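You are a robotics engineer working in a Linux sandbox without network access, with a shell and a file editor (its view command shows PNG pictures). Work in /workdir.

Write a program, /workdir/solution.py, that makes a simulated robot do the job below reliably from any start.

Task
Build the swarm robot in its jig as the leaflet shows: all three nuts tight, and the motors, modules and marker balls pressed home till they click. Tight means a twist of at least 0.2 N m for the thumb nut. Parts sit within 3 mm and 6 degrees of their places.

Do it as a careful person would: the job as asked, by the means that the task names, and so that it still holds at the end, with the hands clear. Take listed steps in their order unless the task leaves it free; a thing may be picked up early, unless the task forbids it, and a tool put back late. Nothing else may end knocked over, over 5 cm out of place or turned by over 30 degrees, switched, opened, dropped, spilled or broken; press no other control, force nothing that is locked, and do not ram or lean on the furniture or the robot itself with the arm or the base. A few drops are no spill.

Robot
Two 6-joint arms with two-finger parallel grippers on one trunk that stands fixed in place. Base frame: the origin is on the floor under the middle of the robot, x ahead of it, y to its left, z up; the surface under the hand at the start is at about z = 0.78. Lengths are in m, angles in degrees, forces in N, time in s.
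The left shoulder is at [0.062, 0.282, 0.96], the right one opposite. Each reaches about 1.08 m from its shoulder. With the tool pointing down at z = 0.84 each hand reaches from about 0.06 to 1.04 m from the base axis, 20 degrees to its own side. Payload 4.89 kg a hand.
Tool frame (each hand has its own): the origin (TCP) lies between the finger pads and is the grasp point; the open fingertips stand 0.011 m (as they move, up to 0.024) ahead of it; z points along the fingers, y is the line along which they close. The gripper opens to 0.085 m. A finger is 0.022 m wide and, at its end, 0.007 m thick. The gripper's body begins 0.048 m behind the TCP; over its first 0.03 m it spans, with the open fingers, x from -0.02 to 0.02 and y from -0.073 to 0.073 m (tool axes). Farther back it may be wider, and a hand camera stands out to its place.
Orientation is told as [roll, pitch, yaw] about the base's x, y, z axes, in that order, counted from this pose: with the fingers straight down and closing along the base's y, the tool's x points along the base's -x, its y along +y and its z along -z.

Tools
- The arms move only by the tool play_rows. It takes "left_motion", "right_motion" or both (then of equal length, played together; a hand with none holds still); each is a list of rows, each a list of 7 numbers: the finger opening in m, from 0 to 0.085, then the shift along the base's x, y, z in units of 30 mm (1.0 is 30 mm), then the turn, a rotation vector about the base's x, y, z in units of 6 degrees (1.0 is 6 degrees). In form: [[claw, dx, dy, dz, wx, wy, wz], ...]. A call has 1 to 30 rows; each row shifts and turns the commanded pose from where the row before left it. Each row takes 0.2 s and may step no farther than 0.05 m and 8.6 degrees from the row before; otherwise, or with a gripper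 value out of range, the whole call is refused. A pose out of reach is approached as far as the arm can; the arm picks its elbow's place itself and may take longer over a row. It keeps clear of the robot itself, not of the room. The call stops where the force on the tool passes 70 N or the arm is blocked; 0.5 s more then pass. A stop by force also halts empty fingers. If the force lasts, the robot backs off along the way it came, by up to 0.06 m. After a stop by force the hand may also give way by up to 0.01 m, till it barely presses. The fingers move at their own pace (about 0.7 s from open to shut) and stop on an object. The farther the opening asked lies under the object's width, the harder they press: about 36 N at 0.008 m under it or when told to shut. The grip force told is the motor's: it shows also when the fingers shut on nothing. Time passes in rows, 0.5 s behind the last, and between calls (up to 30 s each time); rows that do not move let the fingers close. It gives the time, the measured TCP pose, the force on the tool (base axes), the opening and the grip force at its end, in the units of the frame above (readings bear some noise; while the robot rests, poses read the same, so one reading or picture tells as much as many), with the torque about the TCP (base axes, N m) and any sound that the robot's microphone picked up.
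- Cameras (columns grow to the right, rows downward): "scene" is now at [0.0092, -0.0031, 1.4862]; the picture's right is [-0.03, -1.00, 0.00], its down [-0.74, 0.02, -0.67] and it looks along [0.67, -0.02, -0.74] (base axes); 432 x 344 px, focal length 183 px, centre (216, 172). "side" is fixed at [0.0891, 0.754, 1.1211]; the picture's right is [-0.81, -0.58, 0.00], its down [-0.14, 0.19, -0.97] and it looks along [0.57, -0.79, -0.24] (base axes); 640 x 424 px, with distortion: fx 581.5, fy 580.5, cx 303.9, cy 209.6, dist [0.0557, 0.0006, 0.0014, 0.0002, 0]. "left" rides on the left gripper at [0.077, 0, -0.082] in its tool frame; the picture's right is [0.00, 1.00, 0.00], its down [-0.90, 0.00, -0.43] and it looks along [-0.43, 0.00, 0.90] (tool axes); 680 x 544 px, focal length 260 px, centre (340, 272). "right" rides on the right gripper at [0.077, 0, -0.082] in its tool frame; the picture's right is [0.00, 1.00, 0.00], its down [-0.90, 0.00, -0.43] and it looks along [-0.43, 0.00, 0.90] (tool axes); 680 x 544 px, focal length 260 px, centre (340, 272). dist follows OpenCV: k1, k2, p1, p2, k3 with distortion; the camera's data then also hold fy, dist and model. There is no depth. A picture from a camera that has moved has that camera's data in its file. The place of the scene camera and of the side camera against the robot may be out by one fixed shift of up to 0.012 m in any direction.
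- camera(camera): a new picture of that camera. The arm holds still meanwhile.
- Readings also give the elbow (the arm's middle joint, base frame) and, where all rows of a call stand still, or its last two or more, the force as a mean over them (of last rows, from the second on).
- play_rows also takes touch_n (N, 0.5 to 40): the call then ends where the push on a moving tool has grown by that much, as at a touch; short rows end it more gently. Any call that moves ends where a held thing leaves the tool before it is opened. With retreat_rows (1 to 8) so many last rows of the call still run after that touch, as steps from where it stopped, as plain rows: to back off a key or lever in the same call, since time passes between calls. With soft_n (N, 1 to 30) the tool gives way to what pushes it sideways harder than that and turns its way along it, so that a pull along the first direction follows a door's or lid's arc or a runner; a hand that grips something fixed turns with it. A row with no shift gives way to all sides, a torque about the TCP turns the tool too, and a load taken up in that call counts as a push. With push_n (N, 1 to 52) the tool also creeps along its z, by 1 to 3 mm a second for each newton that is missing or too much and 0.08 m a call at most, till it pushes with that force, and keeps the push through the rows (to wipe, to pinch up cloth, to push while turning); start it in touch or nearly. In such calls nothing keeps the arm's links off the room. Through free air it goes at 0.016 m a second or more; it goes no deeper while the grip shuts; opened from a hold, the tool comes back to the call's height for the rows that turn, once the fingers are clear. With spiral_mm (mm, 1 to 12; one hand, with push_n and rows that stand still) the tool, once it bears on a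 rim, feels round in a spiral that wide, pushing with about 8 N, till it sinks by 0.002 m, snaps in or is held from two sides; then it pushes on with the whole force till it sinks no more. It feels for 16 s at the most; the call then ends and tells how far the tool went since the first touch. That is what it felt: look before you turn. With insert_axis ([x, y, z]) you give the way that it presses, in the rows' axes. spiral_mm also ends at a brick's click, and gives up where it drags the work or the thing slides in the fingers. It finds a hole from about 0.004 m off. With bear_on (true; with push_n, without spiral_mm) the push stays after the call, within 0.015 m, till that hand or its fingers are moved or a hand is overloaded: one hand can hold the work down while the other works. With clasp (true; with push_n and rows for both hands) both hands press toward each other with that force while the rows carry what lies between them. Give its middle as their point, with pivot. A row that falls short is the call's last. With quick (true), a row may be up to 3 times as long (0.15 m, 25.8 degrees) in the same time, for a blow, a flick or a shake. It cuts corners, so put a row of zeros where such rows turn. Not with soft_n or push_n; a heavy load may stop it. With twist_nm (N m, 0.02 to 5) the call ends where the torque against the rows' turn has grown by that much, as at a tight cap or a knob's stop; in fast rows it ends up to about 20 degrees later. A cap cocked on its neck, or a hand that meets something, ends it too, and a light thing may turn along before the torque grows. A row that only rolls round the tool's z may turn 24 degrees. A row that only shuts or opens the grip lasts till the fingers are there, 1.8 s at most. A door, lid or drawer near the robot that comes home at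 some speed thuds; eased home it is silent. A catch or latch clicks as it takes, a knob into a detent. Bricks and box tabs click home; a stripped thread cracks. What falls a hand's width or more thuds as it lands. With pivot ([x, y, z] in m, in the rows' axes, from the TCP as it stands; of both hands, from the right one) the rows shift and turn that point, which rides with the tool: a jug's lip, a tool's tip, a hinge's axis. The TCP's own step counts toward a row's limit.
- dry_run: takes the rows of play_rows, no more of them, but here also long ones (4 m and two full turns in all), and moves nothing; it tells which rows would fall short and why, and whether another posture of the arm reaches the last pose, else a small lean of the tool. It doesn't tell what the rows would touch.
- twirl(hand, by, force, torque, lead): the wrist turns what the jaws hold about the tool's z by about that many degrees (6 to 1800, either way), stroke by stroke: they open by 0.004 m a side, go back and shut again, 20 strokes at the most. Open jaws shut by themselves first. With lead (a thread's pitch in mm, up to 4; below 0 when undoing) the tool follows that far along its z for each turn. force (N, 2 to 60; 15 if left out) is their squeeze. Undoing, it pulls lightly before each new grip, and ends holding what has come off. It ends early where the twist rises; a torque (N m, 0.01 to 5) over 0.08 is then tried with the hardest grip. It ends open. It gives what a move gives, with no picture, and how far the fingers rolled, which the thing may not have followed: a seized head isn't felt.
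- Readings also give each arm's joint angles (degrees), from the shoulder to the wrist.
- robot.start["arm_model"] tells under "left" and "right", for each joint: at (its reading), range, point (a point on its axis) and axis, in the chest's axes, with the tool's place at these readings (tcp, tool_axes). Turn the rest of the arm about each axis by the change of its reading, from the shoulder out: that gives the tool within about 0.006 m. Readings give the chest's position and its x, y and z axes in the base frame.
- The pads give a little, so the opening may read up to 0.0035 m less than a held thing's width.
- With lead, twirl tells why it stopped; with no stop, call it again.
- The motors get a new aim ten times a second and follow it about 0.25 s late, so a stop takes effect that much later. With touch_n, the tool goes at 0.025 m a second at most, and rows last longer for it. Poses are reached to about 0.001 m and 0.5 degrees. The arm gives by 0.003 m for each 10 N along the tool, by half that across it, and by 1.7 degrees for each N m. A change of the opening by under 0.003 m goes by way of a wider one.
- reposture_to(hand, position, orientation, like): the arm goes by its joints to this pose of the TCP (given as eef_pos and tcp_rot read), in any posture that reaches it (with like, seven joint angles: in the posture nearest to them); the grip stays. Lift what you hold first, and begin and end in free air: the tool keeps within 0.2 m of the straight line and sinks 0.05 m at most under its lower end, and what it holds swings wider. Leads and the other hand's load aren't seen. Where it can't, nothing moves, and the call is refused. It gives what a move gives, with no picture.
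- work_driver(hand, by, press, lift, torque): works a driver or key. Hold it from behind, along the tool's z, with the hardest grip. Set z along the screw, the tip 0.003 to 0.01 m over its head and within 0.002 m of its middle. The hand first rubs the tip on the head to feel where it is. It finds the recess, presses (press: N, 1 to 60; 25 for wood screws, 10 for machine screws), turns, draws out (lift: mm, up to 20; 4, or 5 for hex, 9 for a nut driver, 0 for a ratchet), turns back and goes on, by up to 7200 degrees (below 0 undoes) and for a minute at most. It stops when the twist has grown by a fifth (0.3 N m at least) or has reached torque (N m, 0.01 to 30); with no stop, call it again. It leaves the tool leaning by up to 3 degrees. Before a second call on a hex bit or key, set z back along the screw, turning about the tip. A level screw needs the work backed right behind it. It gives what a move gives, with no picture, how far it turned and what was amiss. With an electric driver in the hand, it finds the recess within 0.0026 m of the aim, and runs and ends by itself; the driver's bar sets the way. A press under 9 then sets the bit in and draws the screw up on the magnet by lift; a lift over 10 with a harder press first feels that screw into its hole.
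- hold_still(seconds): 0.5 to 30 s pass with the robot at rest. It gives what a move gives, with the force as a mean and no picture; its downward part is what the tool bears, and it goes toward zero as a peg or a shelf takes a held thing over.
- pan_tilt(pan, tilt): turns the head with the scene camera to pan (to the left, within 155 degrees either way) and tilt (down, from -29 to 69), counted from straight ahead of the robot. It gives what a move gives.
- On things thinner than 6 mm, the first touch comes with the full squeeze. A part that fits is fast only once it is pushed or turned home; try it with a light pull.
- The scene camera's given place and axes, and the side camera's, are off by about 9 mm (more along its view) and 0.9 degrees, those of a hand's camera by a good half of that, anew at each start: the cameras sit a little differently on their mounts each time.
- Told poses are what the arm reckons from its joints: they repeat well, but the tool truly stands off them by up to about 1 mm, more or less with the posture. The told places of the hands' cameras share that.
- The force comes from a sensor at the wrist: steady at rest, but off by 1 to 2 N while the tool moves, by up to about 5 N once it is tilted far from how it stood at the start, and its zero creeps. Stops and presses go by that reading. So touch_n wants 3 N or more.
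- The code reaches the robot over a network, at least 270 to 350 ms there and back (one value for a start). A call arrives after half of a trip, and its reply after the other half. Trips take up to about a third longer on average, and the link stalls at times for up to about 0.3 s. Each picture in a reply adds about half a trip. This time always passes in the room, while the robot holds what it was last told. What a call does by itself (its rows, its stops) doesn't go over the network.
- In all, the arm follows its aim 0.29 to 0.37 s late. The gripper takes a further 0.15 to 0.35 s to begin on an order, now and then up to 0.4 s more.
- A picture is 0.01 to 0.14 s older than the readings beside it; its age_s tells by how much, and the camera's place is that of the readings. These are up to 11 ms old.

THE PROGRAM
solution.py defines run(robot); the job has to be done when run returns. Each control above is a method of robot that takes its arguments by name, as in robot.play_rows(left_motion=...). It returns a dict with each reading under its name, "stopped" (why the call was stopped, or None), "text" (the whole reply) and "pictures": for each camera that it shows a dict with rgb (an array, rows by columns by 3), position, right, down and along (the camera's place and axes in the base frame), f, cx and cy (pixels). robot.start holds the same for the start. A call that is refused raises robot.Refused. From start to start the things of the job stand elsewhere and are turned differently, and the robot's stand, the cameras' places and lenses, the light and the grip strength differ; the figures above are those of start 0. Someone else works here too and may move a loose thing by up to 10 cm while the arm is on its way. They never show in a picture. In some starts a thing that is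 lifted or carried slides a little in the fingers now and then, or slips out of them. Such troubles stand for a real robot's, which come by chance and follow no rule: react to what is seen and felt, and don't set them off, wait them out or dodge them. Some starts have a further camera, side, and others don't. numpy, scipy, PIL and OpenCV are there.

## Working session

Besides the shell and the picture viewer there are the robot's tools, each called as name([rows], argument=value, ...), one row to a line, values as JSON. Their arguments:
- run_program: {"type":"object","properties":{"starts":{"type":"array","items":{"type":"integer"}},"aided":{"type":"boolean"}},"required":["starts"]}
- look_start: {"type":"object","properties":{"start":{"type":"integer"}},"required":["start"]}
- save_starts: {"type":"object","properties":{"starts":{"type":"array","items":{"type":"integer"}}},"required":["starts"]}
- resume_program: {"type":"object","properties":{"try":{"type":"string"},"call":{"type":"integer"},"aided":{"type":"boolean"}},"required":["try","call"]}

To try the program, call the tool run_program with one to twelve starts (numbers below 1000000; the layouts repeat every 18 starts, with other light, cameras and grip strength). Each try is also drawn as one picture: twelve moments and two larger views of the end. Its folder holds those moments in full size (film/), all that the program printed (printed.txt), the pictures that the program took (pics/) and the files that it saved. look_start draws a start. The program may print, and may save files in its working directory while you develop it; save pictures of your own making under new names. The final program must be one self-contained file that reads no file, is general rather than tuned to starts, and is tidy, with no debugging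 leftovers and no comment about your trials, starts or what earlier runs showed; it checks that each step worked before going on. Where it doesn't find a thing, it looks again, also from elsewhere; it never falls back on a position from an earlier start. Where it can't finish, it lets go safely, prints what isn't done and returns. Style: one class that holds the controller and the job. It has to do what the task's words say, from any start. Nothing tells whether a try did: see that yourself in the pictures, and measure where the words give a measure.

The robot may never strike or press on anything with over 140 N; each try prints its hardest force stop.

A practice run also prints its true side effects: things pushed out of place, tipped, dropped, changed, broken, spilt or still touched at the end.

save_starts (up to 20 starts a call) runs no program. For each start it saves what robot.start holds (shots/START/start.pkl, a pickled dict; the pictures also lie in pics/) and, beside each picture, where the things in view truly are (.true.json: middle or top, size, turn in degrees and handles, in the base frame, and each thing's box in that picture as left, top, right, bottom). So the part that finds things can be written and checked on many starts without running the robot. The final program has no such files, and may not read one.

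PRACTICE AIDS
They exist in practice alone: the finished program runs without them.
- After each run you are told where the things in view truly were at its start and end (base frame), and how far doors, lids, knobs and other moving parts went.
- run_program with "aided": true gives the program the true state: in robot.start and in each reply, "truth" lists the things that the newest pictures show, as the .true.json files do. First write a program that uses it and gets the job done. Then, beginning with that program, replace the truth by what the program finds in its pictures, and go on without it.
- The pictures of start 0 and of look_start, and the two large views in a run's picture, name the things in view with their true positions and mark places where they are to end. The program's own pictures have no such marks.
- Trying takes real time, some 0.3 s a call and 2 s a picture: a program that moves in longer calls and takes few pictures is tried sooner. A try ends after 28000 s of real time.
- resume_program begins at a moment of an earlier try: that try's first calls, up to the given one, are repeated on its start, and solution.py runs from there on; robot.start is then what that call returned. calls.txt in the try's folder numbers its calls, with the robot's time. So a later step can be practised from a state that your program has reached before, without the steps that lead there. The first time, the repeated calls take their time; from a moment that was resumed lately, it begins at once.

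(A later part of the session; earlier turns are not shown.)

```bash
            hand = self.eye_for(place(self.jig, (0, side * 400, 0)))
            for x, y in ((-70, 70), (110, 70), (110, 250), (110, 430), (-70, 430), (-70, 250)):
                views.append(self.look_at(hand, place(self.jig, (x, side * y, 0)), height, (0, 0), lean))
        return views

    def whole_table(self, margin):
        return plane_grid(self.jig, 130 + margin, 440 + margin, 3)

    def take_stock(self):
        """Finds the mat, the leaflet and every loose part; looks again from elsewhere while any is missing."""
        views = self.survey()
        self.jig = fitted(MAT, self.jig, views, (3, 2, 1), (2, 2, FIXED, FIXED, FIXED, 1), 8.0)
        self.leaflet = leaflet_pose(views, self.jig)
        self.refit(self.chassis, views_of(views, self.jig[:3, 3]), 3)
        for height, lean, margin in ((150, 15, 55), (210, -8, 90), (165, 25, 130)):
            for kind in KINDS.values():
                self.map_terrain()
                missing = self.missing(kind)
                for score, pose in self.search(kind, views, self.whole_table(margin), missing, 6 + 6 * missing):
                    self.parts.append(Record(kind=kind, pose=pose, home=False, fast=False))
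                    self.note("stock", score, part=self.parts[-1], start=True)  #DEV
            self.map_terrain()
            if not any(map(self.missing, KINDS.values())):
                break
            views = self.survey(height, lean)

    def missing(self, kind):
        return sum(step.kind is kind for step in STEPS) - sum(part.kind is kind for part in self.parts)

    # ------------------------------------------------------------ finding a part

    def screened(self, solids, pose, without=None):
        """The solids, followed by those of the parts nearby that may hide them."""
        reach = max(norm(block.points, axis=1).max() for block in solids) + 45
        lowest = min(place(pose, block.points)[:, 2].min() for block in solids)
        blocks = [place(part.pose, block.points) for part in self.parts if part is not without
                  for block in part.kind.solids]
        return solids + [solid(None, place(inv(pose), points)) for points in blocks
                         if points[:, 2].max() > lowest + 2 and norm((points.mean(0) - pose[:3, 3])[:2]) < reach]

    def refit(self, plate, views, freedom):
        """Brings the pose of the chassis or the board up to date, and tells how it has moved."""
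        before = plate.pose
        plate.pose = fitted(self.screened(plate.kind.solids, before, plate), before, views,
                            [leeway for leeway in (6, 4, 2.5, 1.5, 1, 0.6) if leeway < freedom],
                            (freedom, freedom, 1, FIXED, FIXED, freedom / 2), 3.0)
        self.note("refit", np.r_[step_between(before, plate.pose)][[0, 1, 2, 5]], part=plate)  #DEV
        return plate.pose @ inv(before)

    def follow_assembly(self, views):
        """Brings the poses of all that has been put together up to date."""
        top = self.board if self.board.home else self.chassis
        motion = self.refit(top, views, 7 if len(views) > 1 else 3)
        for part in self.parts:
            if part.home and part is not top:
                part.pose = motion @ part.pose
        if top is self.board and len(views) > 1:
            self.refit(self.chassis, views, 2)
        if distance(self.chassis.pose, self.jig) > 4:
            self.jig = moved_to(self.chassis.pose, (*self.chassis.pose[:2, 3], self.table))

    def settled(self, kind, pose, views):
        """How sure it is that a part rests at about this pose, and its exact pose."""
        pose = fitted(kind.solids, pose, views)
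        rest = min(kind.rests, key=lambda rest: angle(rest[2, :3], pose[2, :3]))
        level = np.ptp(self.ground(place(pose, kind.cover), 1)) < 1
        if angle(rest[2, :3], pose[2, :3]) < (500 if level else 50) / kind.radius:
            pose = pose @ turn(*swing(rest[2, :3], pose[2, :3]))
            pose = fitted(kind.solids, pose, views, (1, 0.6), (3, 3, 3, FIXED, FIXED, 10))
        cover = place(pose, kind.cover)
        floating = (cover[:, 2] - self.ground(cover, 1)).min()
        sunk = (self.ground(cover, -3) - cover[:, 2]).max()
        return likeness(kind.solids, pose, views) - 0.03 * np.clip(max(floating, sunk) - 2, 0, 8), pose

    def identify(self, kind, views, spot):
        """How sure it is that a part of this kind rests near the spot, and its pose."""
        views = views_of(views, spot)
        if len(views) < 2:
            return 0.0, None
        low, high = np.percentile(self.ground(plane_grid(shift(*spot), kind.radius, kind.radius, 2)), (15, 80))
        floors = np.linspace(low, high, min(round((high - low) / 4.5), 4) + 1)
        best, guesses = (0.0, None), rough_poses(kind, views, spot, floors)
        for _ in range(3):
            score, pose = max((self.settled(kind, guess, views) for guess in guesses), key=FIRST)
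            improved, best = score > max(best[0] + 0.02, 0.8 * DOUBTFUL), max(best, (score, pose), key=FIRST)
            if not improved:
                break
            guesses = [pose @ turn(*axis * max(8, 45 - 1.4 * kind.radius)) for axis in np.r_[np.eye(3), -np.eye(3)]]
        return best

    def search(self, kind, views, area, wanted, tries, sought=None):
        """Scores and poses of the likeliest parts of a kind within a grid of points, apart from known ones."""
        if not wanted:
            return []
        area[..., 2] = self.ground(area, -3) + 12
        hope = promise(kind.solids[0].colour, views, area)
        hope *= np.where(self.ground(area, 8) > self.table + MAT_TOP + 1, 0.15, 1.0)
        hope = cv2.GaussianBlur(hope, (0, 0), kind.radius / 4 / norm(area[0, 0, :2] - area[0, 1, :2]))
        known = [part.pose for part in self.parts if part is not sought]
        found = []
        for _ in range(tries):
            spot = area[np.unravel_index(hope.argmax(), hope.shape)]
            if hope.max() < 0.003 or sum(score > SURE for score, _ in found) >= wanted:
                break
            score, pose = self.identify(kind, views, spot)
            hope *= np.interp(norm((area - spot)[..., :2], axis=2), (15, 32), (0, 1))
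            if score > DOUBTFUL and all(distance(pose, there) > 11 for there in known):
                hope[norm((area - pose[:3, 3])[..., :2], axis=2) < kind.radius + 4] *= score < SURE
                rivals = [entry for entry in found if distance(entry[1], pose) < 14] + [(score, pose)]
                found = [entry for entry in found if distance(entry[1], pose) >= 14] + [max(rivals, key=FIRST)]
        return sorted(found, key=FIRST, reverse=True)[:wanted]

    def close_views(self, point, height, roll=0.0, hand=None):
        """Views of a point from three sides."""
        self.map_terrain()
        hand = hand if hand in self.eyes else self.eye_for(point)
        return [self.look_at(hand, point, height, slope, 10, roll) for slope in ((-0.6, -0.3), (0.6, -0.3), (0, 0.25))]

    def locate(self, part, views=None):
        """Gets a loose part's exact pose from close by; if it has moved, the search widens until it is found."""
        kind, misses = part.kind, 0
        for turns in range(7):
            spot = np.r_[part.pose[:2, 3], min(part.pose[2, 3], self.ground_under(part) + 15)]
            views = views or self.close_views(spot, max(150, 1.8 * kind.radius), (0, 30, -30)[turns % 3])
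            self.map_terrain(without=part)
            found = self.search(kind, views, plane_grid(shift(*spot), 24, 24, 3), 1, 3, part)
            if not found or found[0][0] < LIKELY:
                found += self.search(kind, views, plane_grid(shift(*spot), 150, 150, 3), 1, 14, part)
            score, pose = max(found, key=FIRST, default=(0.0, part.pose))
            part.pose = pose
            self.note("locate", score, part=part)  #DEV
            if score > (DOUBTFUL if misses > 1 else LIKELY):
                if norm((pose[:3, 3] - spot)[:2]) < 35:
                    return views
            else:
                misses += 1
                self.search_widely(part, spot, misses)
            views = None
        raise RuntimeError("it was not found")

    def ground_under(self, part):
        self.map_terrain(without=part)
        return self.ground(part.pose[:3, 3], -3)

    def search_widely(self, part, spot, misses):
        """Looks for a lost part all round the spot where it was, and after that over the whole table."""
        self.map_terrain()
        if misses == 1:
            hand, area = self.eye_for(spot), plane_grid(shift(*spot), 190, 190, 3)
            views = [self.look_at(hand, spot + (x * 70, x * y * 80, 0), 170, (0, -0.1)) for x, y in CORNERS]
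        else:
            views, area = self.survey(130 + 20 * misses, 30 - 10 * misses), self.whole_table(140)
        self.map_terrain(without=part)
        for _, pose in self.search(part.kind, views, area, 1, 40, part):
            part.pose = pose

    def check_neighbours(self, part, views):
        """Finds anew the other loose parts near this one that the views don't show where they were."""
        for neighbour in self.loose_parts():
            showing = views_of(views, neighbour.pose[:3, 3])
            if neighbour is not part and len(showing) > 1 and distance(neighbour.pose, part.pose) < 160:
                solids = self.screened(neighbour.kind.solids, neighbour.pose, neighbour)
                pose = fitted(solids, neighbour.pose, showing, (2, 1.2, 0.7), spacing=3.0)
                score = likeness(solids, pose, showing)
                self.note("neighbour", score, part=neighbour, quiet=score > 0.35)  #DEV
                if score < 0.75 * DOUBTFUL:
                    self.locate(neighbour)
E
cat > src/80_handling.py <<'E'

    # ------------------------------------------------------------ choosing a grip

    def awkwardness(self, hand, pose, width, spread):
        """The cost of having the fingers at this pose, open by `spread` more than the width; infinite if they can't be."""
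        if not (self.reaches(hand, pose) and self.reaches(hand, shift(z=55) @ pose, 5)):
            return np.inf
        fingers, body = (place(pose, points) for points in gripper_points(width + spread))
        fingers = np.r_[fingers, place(pose, gripper_points(width)[0])]
        if self.headroom(fingers, 1) < 1.5 or self.headroom(body, 8) < 4:
            return np.inf
        stance = posture(self.arm[hand], pose)
        return (25 * (self.headroom(fingers, 3) < 1.5) + 4 * (self.headroom(fingers, 8) < 1.5)
                + 6 * (self.headroom(body, 14) < 12) + (stance.roll / 80) ** 2 + 200 / stance.slack)

    def grips(self, part):
        """The ways to hold a part as it lies, the best first; a slanting grip serves only to stand it up."""
        kind, grips = part.kind, []
        poses = [part.pose @ turn(x=flip) for flip in kind.flips]
        for pose in [pose for pose in poses if tilt(pose) < min(map(tilt, poses)) + 20]:
            if kind.spins is ALL_ROUND:
                pose = moved_to(turn(z=heading(pose[:3, 2])) @ turn(y=tilt(pose)), pose[:3, 3])
            for (yaw, width), slant in itertools.product(kind.widths.items(), range(-135, 136, 15)):
                frame = shift(*kind.hold) @ turn(z=yaw) @ turn(y=slant) @ FINGERS_DOWN
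                rest = turn(y=-90 * np.sign(slant) * (abs(slant) > 100)) @ turn(z=-yaw) @ kind.rests[0]
                leans = np.array([180 - tilt(pose @ frame), 180 - tilt(rest @ frame)])
                if leans.max() > 62 or abs((pose @ frame)[2, 1]) > 0.35 or 60 < abs(slant) < 100:
                    continue
                cost = 40 * (slant != 0) + 80 * (abs(slant) > 100) + leans @ leans / 300 + 30 * abs((pose @ frame)[2, 1])
                for aside, depth in itertools.product((0, -3, 3, -6, 6), (6, 4.5, 3)):
                    grips.append(Record(pose=pose, tool=frame @ shift(aside, 0, depth - fingertip(width)), width=width,
                                        rest=rest, cost=cost + aside ** 2 / 4 + 2 * (6 - depth) ** 2,
                                        square=slant == 0 and (aside == 0 or kind.fastening != "thread")))
        return sorted(grips, key=lambda grip: grip.cost)

    def seat(self, step):
        return (self.board if step.base == "board" else self.chassis).pose @ step.pose

    def best_spin(self, hand, grip, step):
        """The cost of taking a part so held to its seat, and the spin that it is best given there."""
        return min((self.awkwardness(hand, self.seat(step) @ turn(z=spin) @ grip.tool, grip.width, 9), spin)
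                   for spin in step.kind.spins)

    def free_spots(self, part, step):
        """Level places on the mat from which a hand can take the part on to its seat, with their costs."""
        spots = plane_grid(self.jig @ shift(z=MAT_TOP), 108, 372, 12).reshape(-1, 3)
        radius = round(norm(part.kind.cover[:, :2], axis=1).max())
        crowding = sum(self.ground(spots, radius + room) > self.ground(spots, -radius - room) for room in (4, 14, 30))
        costs = 10 * crowding + norm(spots - part.pose[:3, 3], axis=1) / 40 + norm(spots - self.jig[:3, 3], axis=1) / 40
        over = shift(z=85) @ FINGERS_DOWN
        able = [hand for hand in HANDS if self.reaches(hand, shift(*self.seat(step)[:3, 3]) @ over)]
        chosen = []
        for index in np.argsort(costs):
            spot = spots[index]
            if (crowding[index] < 3 and len(chosen) < 14 and all(norm(spot - there) > 45 for _, there in chosen)
                    and any(self.reaches(hand, shift(*spot) @ over, 25) for hand in able)):
                chosen.append((costs[index], spot))
        return chosen

    def best_spot(self, hand, grip, spots):
        """The cost of putting a part so held down at one of the spots, and its pose there."""
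        best = np.inf, None
        for (cost, spot), rest in itertools.product(spots, spun(grip.rest, 30)):
            if cost < best[0]:
                pose = shift(*spot - UP * place(rest, grip.cover)[:, 2].min()) @ rest
                best = min(best, (cost + self.awkwardness(hand, pose @ grip.tool, grip.width, 16), pose), key=FIRST)
        return best

    def plan(self, part, step, failed):
        """Chooses hand and grip, and whether the part goes to its seat or is first put down elsewhere.

        Grips like the failed ones are avoided.
        """
        self.map_terrain(without=part)
        spots = functools.cache(lambda: self.free_spots(part, step))
        choices = [(grip.cost + 30 * detour, grip, detour) for grip in self.grips(part)
                   for detour in (False, True) if detour or grip.square]
        best = Record(cost=np.inf)
        for (cost, grip, detour), hand in itertools.product(sorted(choices, key=FIRST), HANDS):
            if cost >= best.cost:
                break
            tool = grip.pose @ grip.tool
            taking, spread = min((self.awkwardness(hand, tool, grip.width, gap) + 16 - gap, gap) for gap in (16, 8))
            cost += taking + sum(15 for plan in failed if plan.hand == hand and distance(plan.tool, tool) < 30
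                                 and norm(step_between(plan.tool, tool)[1]) < 25)
            if cost < best.cost:
                giving, goal = (self.best_spot(hand, changed(grip, cover=part.kind.cover), spots()) if detour
                                else self.best_spin(hand, grip, step))
                if cost + giving < best.cost:
                    best = Record(cost=cost + giving, hand=hand, grip=grip, tool=tool, spread=spread,
                                  detour=detour, goal=goal)
        if best.cost == np.inf:
            raise RuntimeError("no hand can get at it")
        return best

    # ------------------------------------------------------------ handling a part

    def pick_up(self, part, plan):
        """Grips the part as planned, after a last look to see that it is still there."""
        hand, grip, solids = plan.hand, plan.grip, part.kind.solids
        opening = grip.width + plan.spread
        self.map_terrain()
        self.park(other(hand))
        self.travel(hand, shift(z=26) @ plan.tool, opening)
        view = self.look(hand)
        pose = fitted(solids, grip.pose, [view], (2, 1.2, 0.8, 0.6), (2, 2, 0.1, FIXED, FIXED, 2))
        score = likeness(solids, pose, [view])
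        self.note("last look", score, step_between(grip.pose, pose)[0], part=changed(part, pose=pose))  #DEV
        if hand not in self.eyes:
            pose = grip.pose
        elif score < 0.7 * DOUBTFUL or distance(pose, grip.pose) > 4:
            raise RuntimeError("it is no longer where it was")
        goal = pose @ grip.tool
        self.nudge(hand, shift(z=22) @ goal)
        self.lower(hand, self.tool[hand][2, 3] - goal[2, 3], 3.5)
        if self.tool[hand][2, 3] > goal[2, 3] + 2:
            raise RuntimeError("a finger met something on the way down")
        self.stay(hand, 3, opening=grip.width - 9)
        self.note("gripped", self.width[hand], step_between(goal, self.tool[hand])[0])  #DEV
        if not -4 < self.width[hand] - grip.width < 2.5:
            self.stay(hand, 3, opening=opening)
            raise RuntimeError("the fingers did not close on it")
        in_hand = inv(self.tool[hand]) @ pose
        self.load[hand] = Record(part=part, in_hand=moved_to(in_hand, in_hand[:3, 3] * (1, 0, 1)), grip=grip)
        self.map_terrain(without=part)
        self.move(hand, [shift(z=12) @ self.aim[hand]], 4.0)

    def let_go(self, hand, spread=9):
        """Opens the fingers a little and lifts them straight off."""
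        self.load[hand] = None
        self.stay(hand, 3, opening=self.width[hand] + spread + 1)
        self.move(hand, [shift(z=24) @ self.aim[hand]], GENTLE)
        self.map_terrain()

    def check_load(self, hand, view):
        """Measures how the held part sits between the pads, where it may have slid or turned."""
        load, tool = self.load[hand], self.tool[hand]
        views = [changed(view, pose=inv(tool) @ view.pose)]
        before = load.in_hand  #DEV
        load.in_hand = fitted(load.part.kind.solids, load.in_hand, views, (2.5, 1.5, 1, 0.6), (0.5, 0.5, 0.5, 0.3, 0.5, 0.3))
        load.part.pose = tool @ load.in_hand
        self.note("in hand", likeness(load.part.kind.solids, load.in_hand, views), np.r_[step_between(before, load.in_hand)], part=load.part, held=before)  #DEV

    def set_down(self, hand, pose):
        load = self.load[hand]
        self.travel(hand, shift(z=12) @ pose @ inv(load.in_hand))
        self.check_load(hand, self.look(hand))
        self.nudge(hand, shift(z=6) @ pose @ inv(load.in_hand))
        self.lower(hand, 10, 1.0)
        self.note("set down", step_between(pose, load.part.pose)[0])  #DEV
        self.let_go(hand, 15)

    def line_up(self, hand, step, spin):
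        """Holds the part just over its seat, with both measured in the same picture."""
        def over_seat(gap):
            return shift(z=step.kind.entry + gap) @ self.seat(step) @ turn(z=spin) @ inv(self.load[hand].in_hand)

        self.travel(hand, over_seat(10))
        view = self.look(hand)
        self.check_load(hand, view)
        if hand in self.eyes:
            self.follow_assembly([view])
        self.nudge(hand, over_seat(4))
        self.note("lined up", np.r_[step_between(over_seat(4), self.tool[hand])])  #DEV

    def insert(self, hand, step, spin):
        """Lowers the held part into its seat, feels for the way in if it sticks, and fastens it."""
        part, kind = self.load[hand].part, step.kind
        clicks = kind.fastening == "click"

        def height():
            return part.pose[2, 3] - self.seat(step)[2, 3] - THREAD_LENGTH * (kind.fastening == "thread")

        def is_in():
            self.note("height", height(), self.heard)  #DEV
            return "snap" in self.heard if clicks else height() < 1.8

        self.line_up(hand, step, spin)
        self.heard = ""
        try:
            self.lower(hand, height() + 3, 2.0)
            if clicks and not is_in():
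                self.stay(hand, 5, push_n=26)
            if not is_in():
                self.stay(hand, 5, push_n=30 if clicks else 10, spiral_mm=4)
                is_in()  #DEV
        finally:
            part.fast = clicks and "snap" in self.heard
        if kind.fastening == "thread":
            self.tighten(hand, part)
        self.let_go(hand)

    def tighten(self, hand, nut):
        """Twirls a nut down its stud until the twist rises to the torque that it needs."""
        self.load[hand], rolled = None, 0.0
        while not nut.fast and rolled < 1.6 * 360 * THREAD_LENGTH / THREAD_PITCH:
            reply = self.robot.twirl(hand=hand, by=1800, force=20, torque=NUT_TORQUE, lead=THREAD_PITCH)
            stopped = self.take_in(reply)
            self.aim[hand], self.opening[hand] = self.tool[hand], self.width[hand]
            nut.fast = "rose to the torque" in stopped
            if stopped and not nut.fast:
                raise RuntimeError(f"twirling was stopped ({stopped})")
            rolled += max(abs(float(reply["fingers rolled"])), 90)

    def finish_in_place(self, part, step):
        """Fastens a part that sits in its seat but was let go before it clicked or was tight."""
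        nut = step.kind.fastening == "thread"
        top = step.kind.hold[2] - 6 if nut else step.kind.solids[0].points[:, 2].max()
        grip = Record(tool=shift(z=top + fingertip(0)) @ FINGERS_DOWN, width=25 * nut)
        (_, spin), hand = min((self.best_spin(hand, grip, step), hand) for hand in HANDS)
        tool = moved_to(self.seat(step), part.pose[:3, 3]) @ turn(z=spin) @ grip.tool
        self.map_terrain()
        self.park(other(hand))
        self.travel(hand, shift(z=15) @ tool, 38 * nut)
        self.nudge(hand, shift(z=12) @ tool)
        self.heard = ""
        self.lower(hand, 12 if nut else 15, 2.0)
        if nut:
            self.tighten(hand, part)
        else:
            self.stay(hand, 6, push_n=38)
            part.fast = "snap" in self.heard
        self.let_go(hand)
        return hand

    # ------------------------------------------------------------ the job

    def inspect(self, part, step, views):
        """How high the part stands in its seat, or None if the views don't show it there."""
        kind, seat = part.kind, self.seat(step)
        found = []
        for height in (0, min(kind.entry, 6)):
            guess = shift(z=height) @ seat
            pose = fitted(self.screened(kind.solids, guess, part), guess, views, (2, 1.4, 1, 0.6), (3, 3, 4, 1, 1, 3))
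            found.append((likeness(self.screened(kind.solids, pose, part), pose, views), pose))
        score, pose = max(found, key=FIRST)
        offset = pose[:3, 3] - seat[:3, 3]
        self.note("inspect", [entry[0] for entry in found], offset, tilt(pose), part=changed(part, pose=pose))  #DEV
        if score < DOUBTFUL or norm(offset[:2]) > 2.8 or tilt(pose) > 5:
            return None
        part.pose = pose
        return offset[2]

    def carry_out(self, step):
        """Does one step of the leaflet, and tries again until the cameras show the part home."""
        choice = [part for part in self.loose_parts() if part.kind is step.kind]
        if not choice:
            raise RuntimeError(f"no {step.kind.name} was found")
        part, hand, failed = min(choice, key=lambda part: distance(part.pose, self.seat(step))), None, []
        for _ in range(ATTEMPTS):
            plan = views = None
            try:
                if norm((part.pose - self.seat(step))[:2, 3]) < 25:
                    views = self.close_views(self.seat(step)[:3, 3], 160, hand=hand)
                    self.follow_assembly(views)
                    height = self.inspect(part, step, views)
                    if height is not None and step.kind.fastening and not part.fast:
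                        self.map_terrain(without=part)
                        hand = self.finish_in_place(part, step)
                        continue
                    if height is not None and height < 2:
                        part.home = True
                        return
                self.check_neighbours(part, self.locate(part, views))
                plan = self.plan(part, step, failed)
                self.note("plan", plan=plan)  #DEV
                hand, part.fast = plan.hand, False
                self.pick_up(part, plan)
                if plan.detour:
                    self.set_down(hand, plan.goal)
                else:
                    self.insert(hand, step, plan.goal)
            except (RuntimeError, self.robot.Refused) as setback:
                print(f"Trying the {step.kind.name} again: {setback}.")
                self.note("SETBACK", setback)  #DEV
                failed += [plan] if plan else []
                self.empty_hands(step)
        raise RuntimeError(f"the {step.kind.name} could not be fitted")

    def empty_hands(self, step):
        """Puts whatever a hand still holds down on the mat."""
        for hand, load in self.load.items():
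            if load:
                grip = changed(load.grip, tool=inv(load.in_hand), cover=load.part.kind.cover)
                _, pose = self.best_spot(hand, grip, self.free_spots(load.part, step))
                with contextlib.suppress(RuntimeError, self.robot.Refused):
                    self.set_down(hand, load.grip.pose if pose is None else pose)

    def build(self):
        """Does the leaflet's steps in order, takes the hands clear, and prints what isn't done."""
        to_do = list(STEPS)
        try:
            self.find_kit()
            self.take_stock()
            while to_do:
                self.note("STEP", to_do[0].kind.name, step=to_do[0])  #DEV
                self.carry_out(to_do[0])
                to_do.pop(0)
        except (RuntimeError, self.robot.Refused) as trouble:
            print(f"Stopping: {trouble}.")
        self.map_terrain()
        for hand in HANDS:
            with contextlib.suppress(RuntimeError, self.robot.Refused):
                self.park(hand)
        print("Not done: " + ", ".join(step.kind.name for step in to_do) + "." if to_do else "The swarm robot is built.")


def run(robot):
    SwarmRobotBuilder(robot).build()
E
sed -i 's/^import functools/import contextlib\nimport functools/' src/00_head.py
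cat > logw.py <<'E'


# ---- development wrapper: logs calls, notes and errors against the truth (if any)
import pickle, json, glob, os, re, time, traceback, resource
TN={'chassis':('robot chassis',(0,0,43)),'red motor':('gear motor',(0.6,0,0)),'blue motor':('gear motor',(0.6,0,0)),'battery':('battery pack',(0,0,0)),'radio module':('radio module',(0,0,-3)),'sensor module':('sensor module',(0,0,-3)),'thumb nut':('thumb nut',(0,0,-1.5)),'marker ball':('marker ball',(0,0,-3.5)),'spacer':('spacer',(0,0,0)),'circuit board':('circuit board',(0,0,18.5))}
class Spy:
    def __init__(s,r): s.r=r; s.start=r.start; s.Refused=r.Refused; s.n=0; s.truth=None; s.t=0; s.f=open('moves.txt','w',buffering=1)
    def __getattr__(s,k):
        def call(**a):
            s.n+=1; r=getattr(s.r,k)(**a); s.t=r.get('t',s.t)
            if k=='camera': s.truth=r.get('truth'); return r
            h=a.get('hand') or ('left' if 'left_motion' in a else 'right')
            ex={q:v for q,v in r.items() if v is not None and q not in ('t','text','truth','pictures') and not q.startswith(('left_','right_','chest','head')) and 'allow a turn' not in q}
            print(s.n,s.t,k,{q:(len(v) if q.endswith('motion') else v) for q,v in a.items()},r[h+'_eef_pos'],r[h+'_tcp_rot'],'F',r[h+'_force'],'Tz',r[h+'_torque'][2],'g',r[h+'_grip_width'],r[h+'_finger_force'],ex or '',file=s.f)
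            return r
        return call
def fmt(w):
    if isinstance(w,(float,np.floating)): return '%.2f'%w
    if isinstance(w,np.ndarray): return '('+' '.join('%.1f'%x for x in w)+')'
    if isinstance(w,list): return '['+' '.join(map(fmt,w))+']'
    return str(w)
class Logged(SwarmRobotBuilder):
    log=None
    def note(s,*words,view=None,hand=None,part=None,start=False,quiet=False,plan=None,step=None,held=None):
        R=s.robot; s.log=s.log or open('log.txt','w',buffering=1); words=list(words)
        if view is not None:
            L=s.load[hand]; d={k:v for k,v in vars(view).items() if k not in('rgb','clear')}
            d.update(png=cv2.imencode('.png',view.rgb,[cv2.IMWRITE_PNG_COMPRESSION,1])[1],hand=hand,tool=s.tool[hand],width=s.width[hand],truth=R.truth,load=L and (L.part.kind.name,L.in_hand),parts=[(p.kind.name,p.pose,p.home) for p in s.parts],jig=s.jig,leaflet=s.leaflet,table=s.table)
            pickle.dump(d,open('w_%04d.pkl'%R.n,'wb')); return
        if quiet: return
        if step is not None:
            pickle.dump(dict(camera={h:vars(c) for h,c in s.camera.items()},eyes=s.eyes,parts=[(p.kind.name,p.pose,p.home) for p in s.parts],jig=s.jig,leaflet=s.leaflet,table=s.table,step=[q is step for q in ALLSTEPS].index(True)),open('state_%04d.pkl'%R.n,'wb'))
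            words+=['t=%d cpu=%d'%(R.t,time.process_time())]
        if plan is not None: words+=[plan.hand,'cost',plan.cost,plan.grip.cost,'lean',round(180-tilt(plan.tool)),'roll',round(posture(s.arm[plan.hand],plan.tool).roll),'spread',plan.spread,'DETOUR '+fmt(place(inv(s.jig),plan.goal[:3,3])) if plan.detour else plan.goal]
        if part is not None:
            n,o=TN[part.kind.name]; c=place(part.pose,o); T=R.truth or []
            if start:
                lay=int(re.search(r'start(\d+)',os.getcwd()).group(1))%18; T=[t for f in glob.glob(f'/workdir/shots/{lay}/pics/*.true.json') for t in json.load(open(f))['things']]
            T=[t for t in T if t['name']==n]
            if words[0] in('stock','locate','neighbour'): words+=[part.kind.name,'at',place(inv(s.jig),part.pose[:3,3])]
            if T:
                t=min(T,key=lambda t:norm(np.array(t['centre'])*1000-c)); words+=['err',c-np.array(t['centre'])*1000,'tilt %d/%d'%(round(tilt(part.pose)),t['tilt'])]
            else: words+=['tilt %d'%round(tilt(part.pose))]
        print(R.n,*map(fmt,words),file=s.log)
ALLSTEPS=list(STEPS)
def run(robot):
    t0=time.time(); b=Logged(Spy(robot))
    try: b.build()
    except Exception: traceback.print_exc(); b.note('CRASH',traceback.format_exc())
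    b.note('END t=%d real=%d cpu=%d mem=%d'%(b.robot.t,time.time()-t0,time.process_time(),resource.getrusage(0).ru_maxrss/1000))
E
echo 'del STEPS[7:]' > /tmp/first7.py; ./build.sh dev/logw.py /tmp/first7.py; python3 -m pyflakes sol.py 2>&1 | head; wc -l sol.py
```

```text
 twirl 497.1 [62.3, 50.4, 95.4] [-0.2, -0.1, -169.5] F [0.5, 0.3, 0.7] Tz 0.0 g 0.0384 0.0 {'fingers rolled': 1070.0, 'strokes': 7}
 twirl 563.8 [63.1, 50.2, 93.5] [-0.3, -0.4, -168.6] F [0.0, 0.3, 1.1] Tz 0.01 g 0.038 0.1 {'fingers rolled': 900.0, 'strokes': 6}
 twirl 599.8 [62.8, 49.7, 93.3] [-0.3, 0.1, -28.0] F [-0.2, 0.2, 0.9] Tz 0.0 g 0.0376 0.1 {'stopped': 'the twist at the wrist rose to the torque asked for', 'fingers rolled': 200.0, 'strokes': 4}
python3.13: No module named pyflakes
1350 sol.py
```

```bash
cd /workdir && ls -la . dev dev/src runs
```

```text
.:
total 116
drwxr-xr-x  7 agent agent  4096 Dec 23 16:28 .
drwxr-xr-x 22 root  root   4096 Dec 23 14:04 ..
drwxr-xr-x  3 agent agent  4096 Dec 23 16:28 dev
drwxr-xr-x  2 agent agent  4096 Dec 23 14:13 pics
drwxr-xr-x 23 agent agent  4096 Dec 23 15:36 runs
drwxr-xr-x 40 agent agent  4096 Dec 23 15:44 shots
-rw-r--r--  1 agent agent   632 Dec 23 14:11 showtruth.py
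-rw-r--r--  1 agent agent 74422 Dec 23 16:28 solution.py
drwxr-xr-x  3 agent agent  4096 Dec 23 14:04 start0

dev:
total 220
drwxr-xr-x 3 agent agent  4096 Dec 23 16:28 .
drwxr-xr-x 7 agent agent  4096 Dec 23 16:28 ..
-rw-r--r-- 1 agent agent  4044 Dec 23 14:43 aid.py
-rw-r--r-- 1 agent agent  3454 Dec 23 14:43 base.py
-rwxr-xr-x 1 agent agent   145 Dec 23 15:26 build.sh
-rw-r--r-- 1 agent agent  2112 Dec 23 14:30 cal0.py
-rw-r--r-- 1 agent agent  2925 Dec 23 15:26 collect.py
-rw-r--r-- 1 agent agent  3017 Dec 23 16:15 data.py
-rw-r--r-- 1 agent agent   697 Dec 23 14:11 e1.py
-rw-r--r-- 1 agent agent  1270 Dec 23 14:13 e2.py
-rw-r--r-- 1 agent agent   453 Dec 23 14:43 e3.py
-rw-r--r-- 1 agent agent   584 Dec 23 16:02 ed.py
-rw-r--r-- 1 agent agent  1111 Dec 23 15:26 fake.py
-rw-r--r-- 1 agent agent   787 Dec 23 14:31 g1.py
-rw-r--r-- 1 agent agent  2783 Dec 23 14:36 g2.py
-rw-r--r-- 1 agent agent  1214 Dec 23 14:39 g3.py
-rw-r--r-- 1 agent agent  2335 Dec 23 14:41 g4.py
-rw-r--r-- 1 agent agent  4688 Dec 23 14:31 geo.py
-rw-r--r-- 1 agent agent  4044 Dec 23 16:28 logw.py
-rw-r--r-- 1 agent agent   647 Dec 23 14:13 mont.py
-rw-r--r-- 1 agent agent  2203 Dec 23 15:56 shape.py
-rw-r--r-- 1 agent agent 70364 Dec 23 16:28 sol.py
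drwxr-xr-x 2 agent agent  4096 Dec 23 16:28 src
-rw-r--r-- 1 agent agent   669 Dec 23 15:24 t.py
-rw-r--r-- 1 agent agent   872 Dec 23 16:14 t10.py
-rw-r--r-- 1 agent agent   768 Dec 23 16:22 t11.py
-rw-r--r-- 1 agent agent  1718 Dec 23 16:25 t12.py
-rw-r--r-- 1 agent agent   326 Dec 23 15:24 t2.py
-rw-r--r-- 1 agent agent   241 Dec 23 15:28 t3.py
-rw-r--r-- 1 agent agent   877 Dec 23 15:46 t4.py
-rw-r--r-- 1 agent agent   982 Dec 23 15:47 t5.py
-rw-r--r-- 1 agent agent   468 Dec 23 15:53 t6.py
-rw-r--r-- 1 agent agent  1388 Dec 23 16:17 t7.py
-rw-r--r-- 1 agent agent   480 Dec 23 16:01 t8.py
-rw-r--r-- 1 agent agent  1541 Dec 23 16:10 t9.py
-rw-r--r-- 1 agent agent   858 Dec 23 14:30 util.py
-rw-r--r-- 1 agent agent   258 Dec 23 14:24 v1.py

dev/src:
total 96
drwxr-xr-x 2 agent agent  4096 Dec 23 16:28 .
drwxr-xr-x 3 agent agent  4096 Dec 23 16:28 ..
-rw-r--r-- 1 agent agent   668 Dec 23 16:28 00_head.py
-rw-r--r-- 1 agent agent  3346 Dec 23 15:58 10_geometry.py
-rw-r--r-- 1 agent agent  6598 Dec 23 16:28 20_kit.py
-rw-r--r-- 1 agent agent  3717 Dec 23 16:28 30_arm.py
-rw-r--r-- 1 agent agent  4895 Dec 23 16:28 40_pictures.py
-rw-r--r-- 1 agent agent 11306 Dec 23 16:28 50_fitting.py
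-rw-r--r-- 1 agent agent 10166 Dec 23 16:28 60_motion.py
-rw-r--r-- 1 agent agent 13172 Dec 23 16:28 70_finding.py
-rw-r--r-- 1 agent agent 16496 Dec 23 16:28 80_handling.py

runs:
total 92
drwxr-xr-x 23 agent agent 4096 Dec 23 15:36 .
drwxr-xr-x  7 agent agent 4096 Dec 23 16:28 ..
drwxr-xr-x  4 agent agent 4096 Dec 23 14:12 002_start0
drwxr-xr-x  4 agent agent 4096 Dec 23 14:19 004_start0
drwxr-xr-x  4 agent agent 4096 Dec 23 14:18 004_start12
drwxr-xr-x  4 agent agent 4096 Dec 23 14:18 004_start14
drwxr-xr-x  4 agent agent 4096 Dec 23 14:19 004_start2
drwxr-xr-x  4 agent agent 4096 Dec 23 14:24 005_start0
drwxr-xr-x  4 agent agent 4096 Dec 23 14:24 005_start14
drwxr-xr-x  4 agent agent 4096 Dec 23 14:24 005_start2
drwxr-xr-x  4 agent agent 4096 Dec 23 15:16 006_start13
drwxr-xr-x  4 agent agent 4096 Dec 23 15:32 007_start18
drwxr-xr-x  4 agent agent 4096 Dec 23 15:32 007_start20
drwxr-xr-x  4 agent agent 4096 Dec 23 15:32 007_start23
drwxr-xr-x  4 agent agent 4096 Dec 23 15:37 008_start21
drwxr-xr-x  4 agent agent 4096 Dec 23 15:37 008_start22
drwxr-xr-x  4 agent agent 4096 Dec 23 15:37 008_start25
drwxr-xr-x  4 agent agent 4096 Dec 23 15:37 008_start26
drwxr-xr-x  4 agent agent 4096 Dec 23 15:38 008_start27
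drwxr-xr-x  4 agent agent 4096 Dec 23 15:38 008_start29
drwxr-xr-x  4 agent agent 4096 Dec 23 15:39 008_start30
drwxr-xr-x  4 agent agent 4096 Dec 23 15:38 008_start32
drwxr-xr-x  4 agent agent 4096 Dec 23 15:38 008_start33
```

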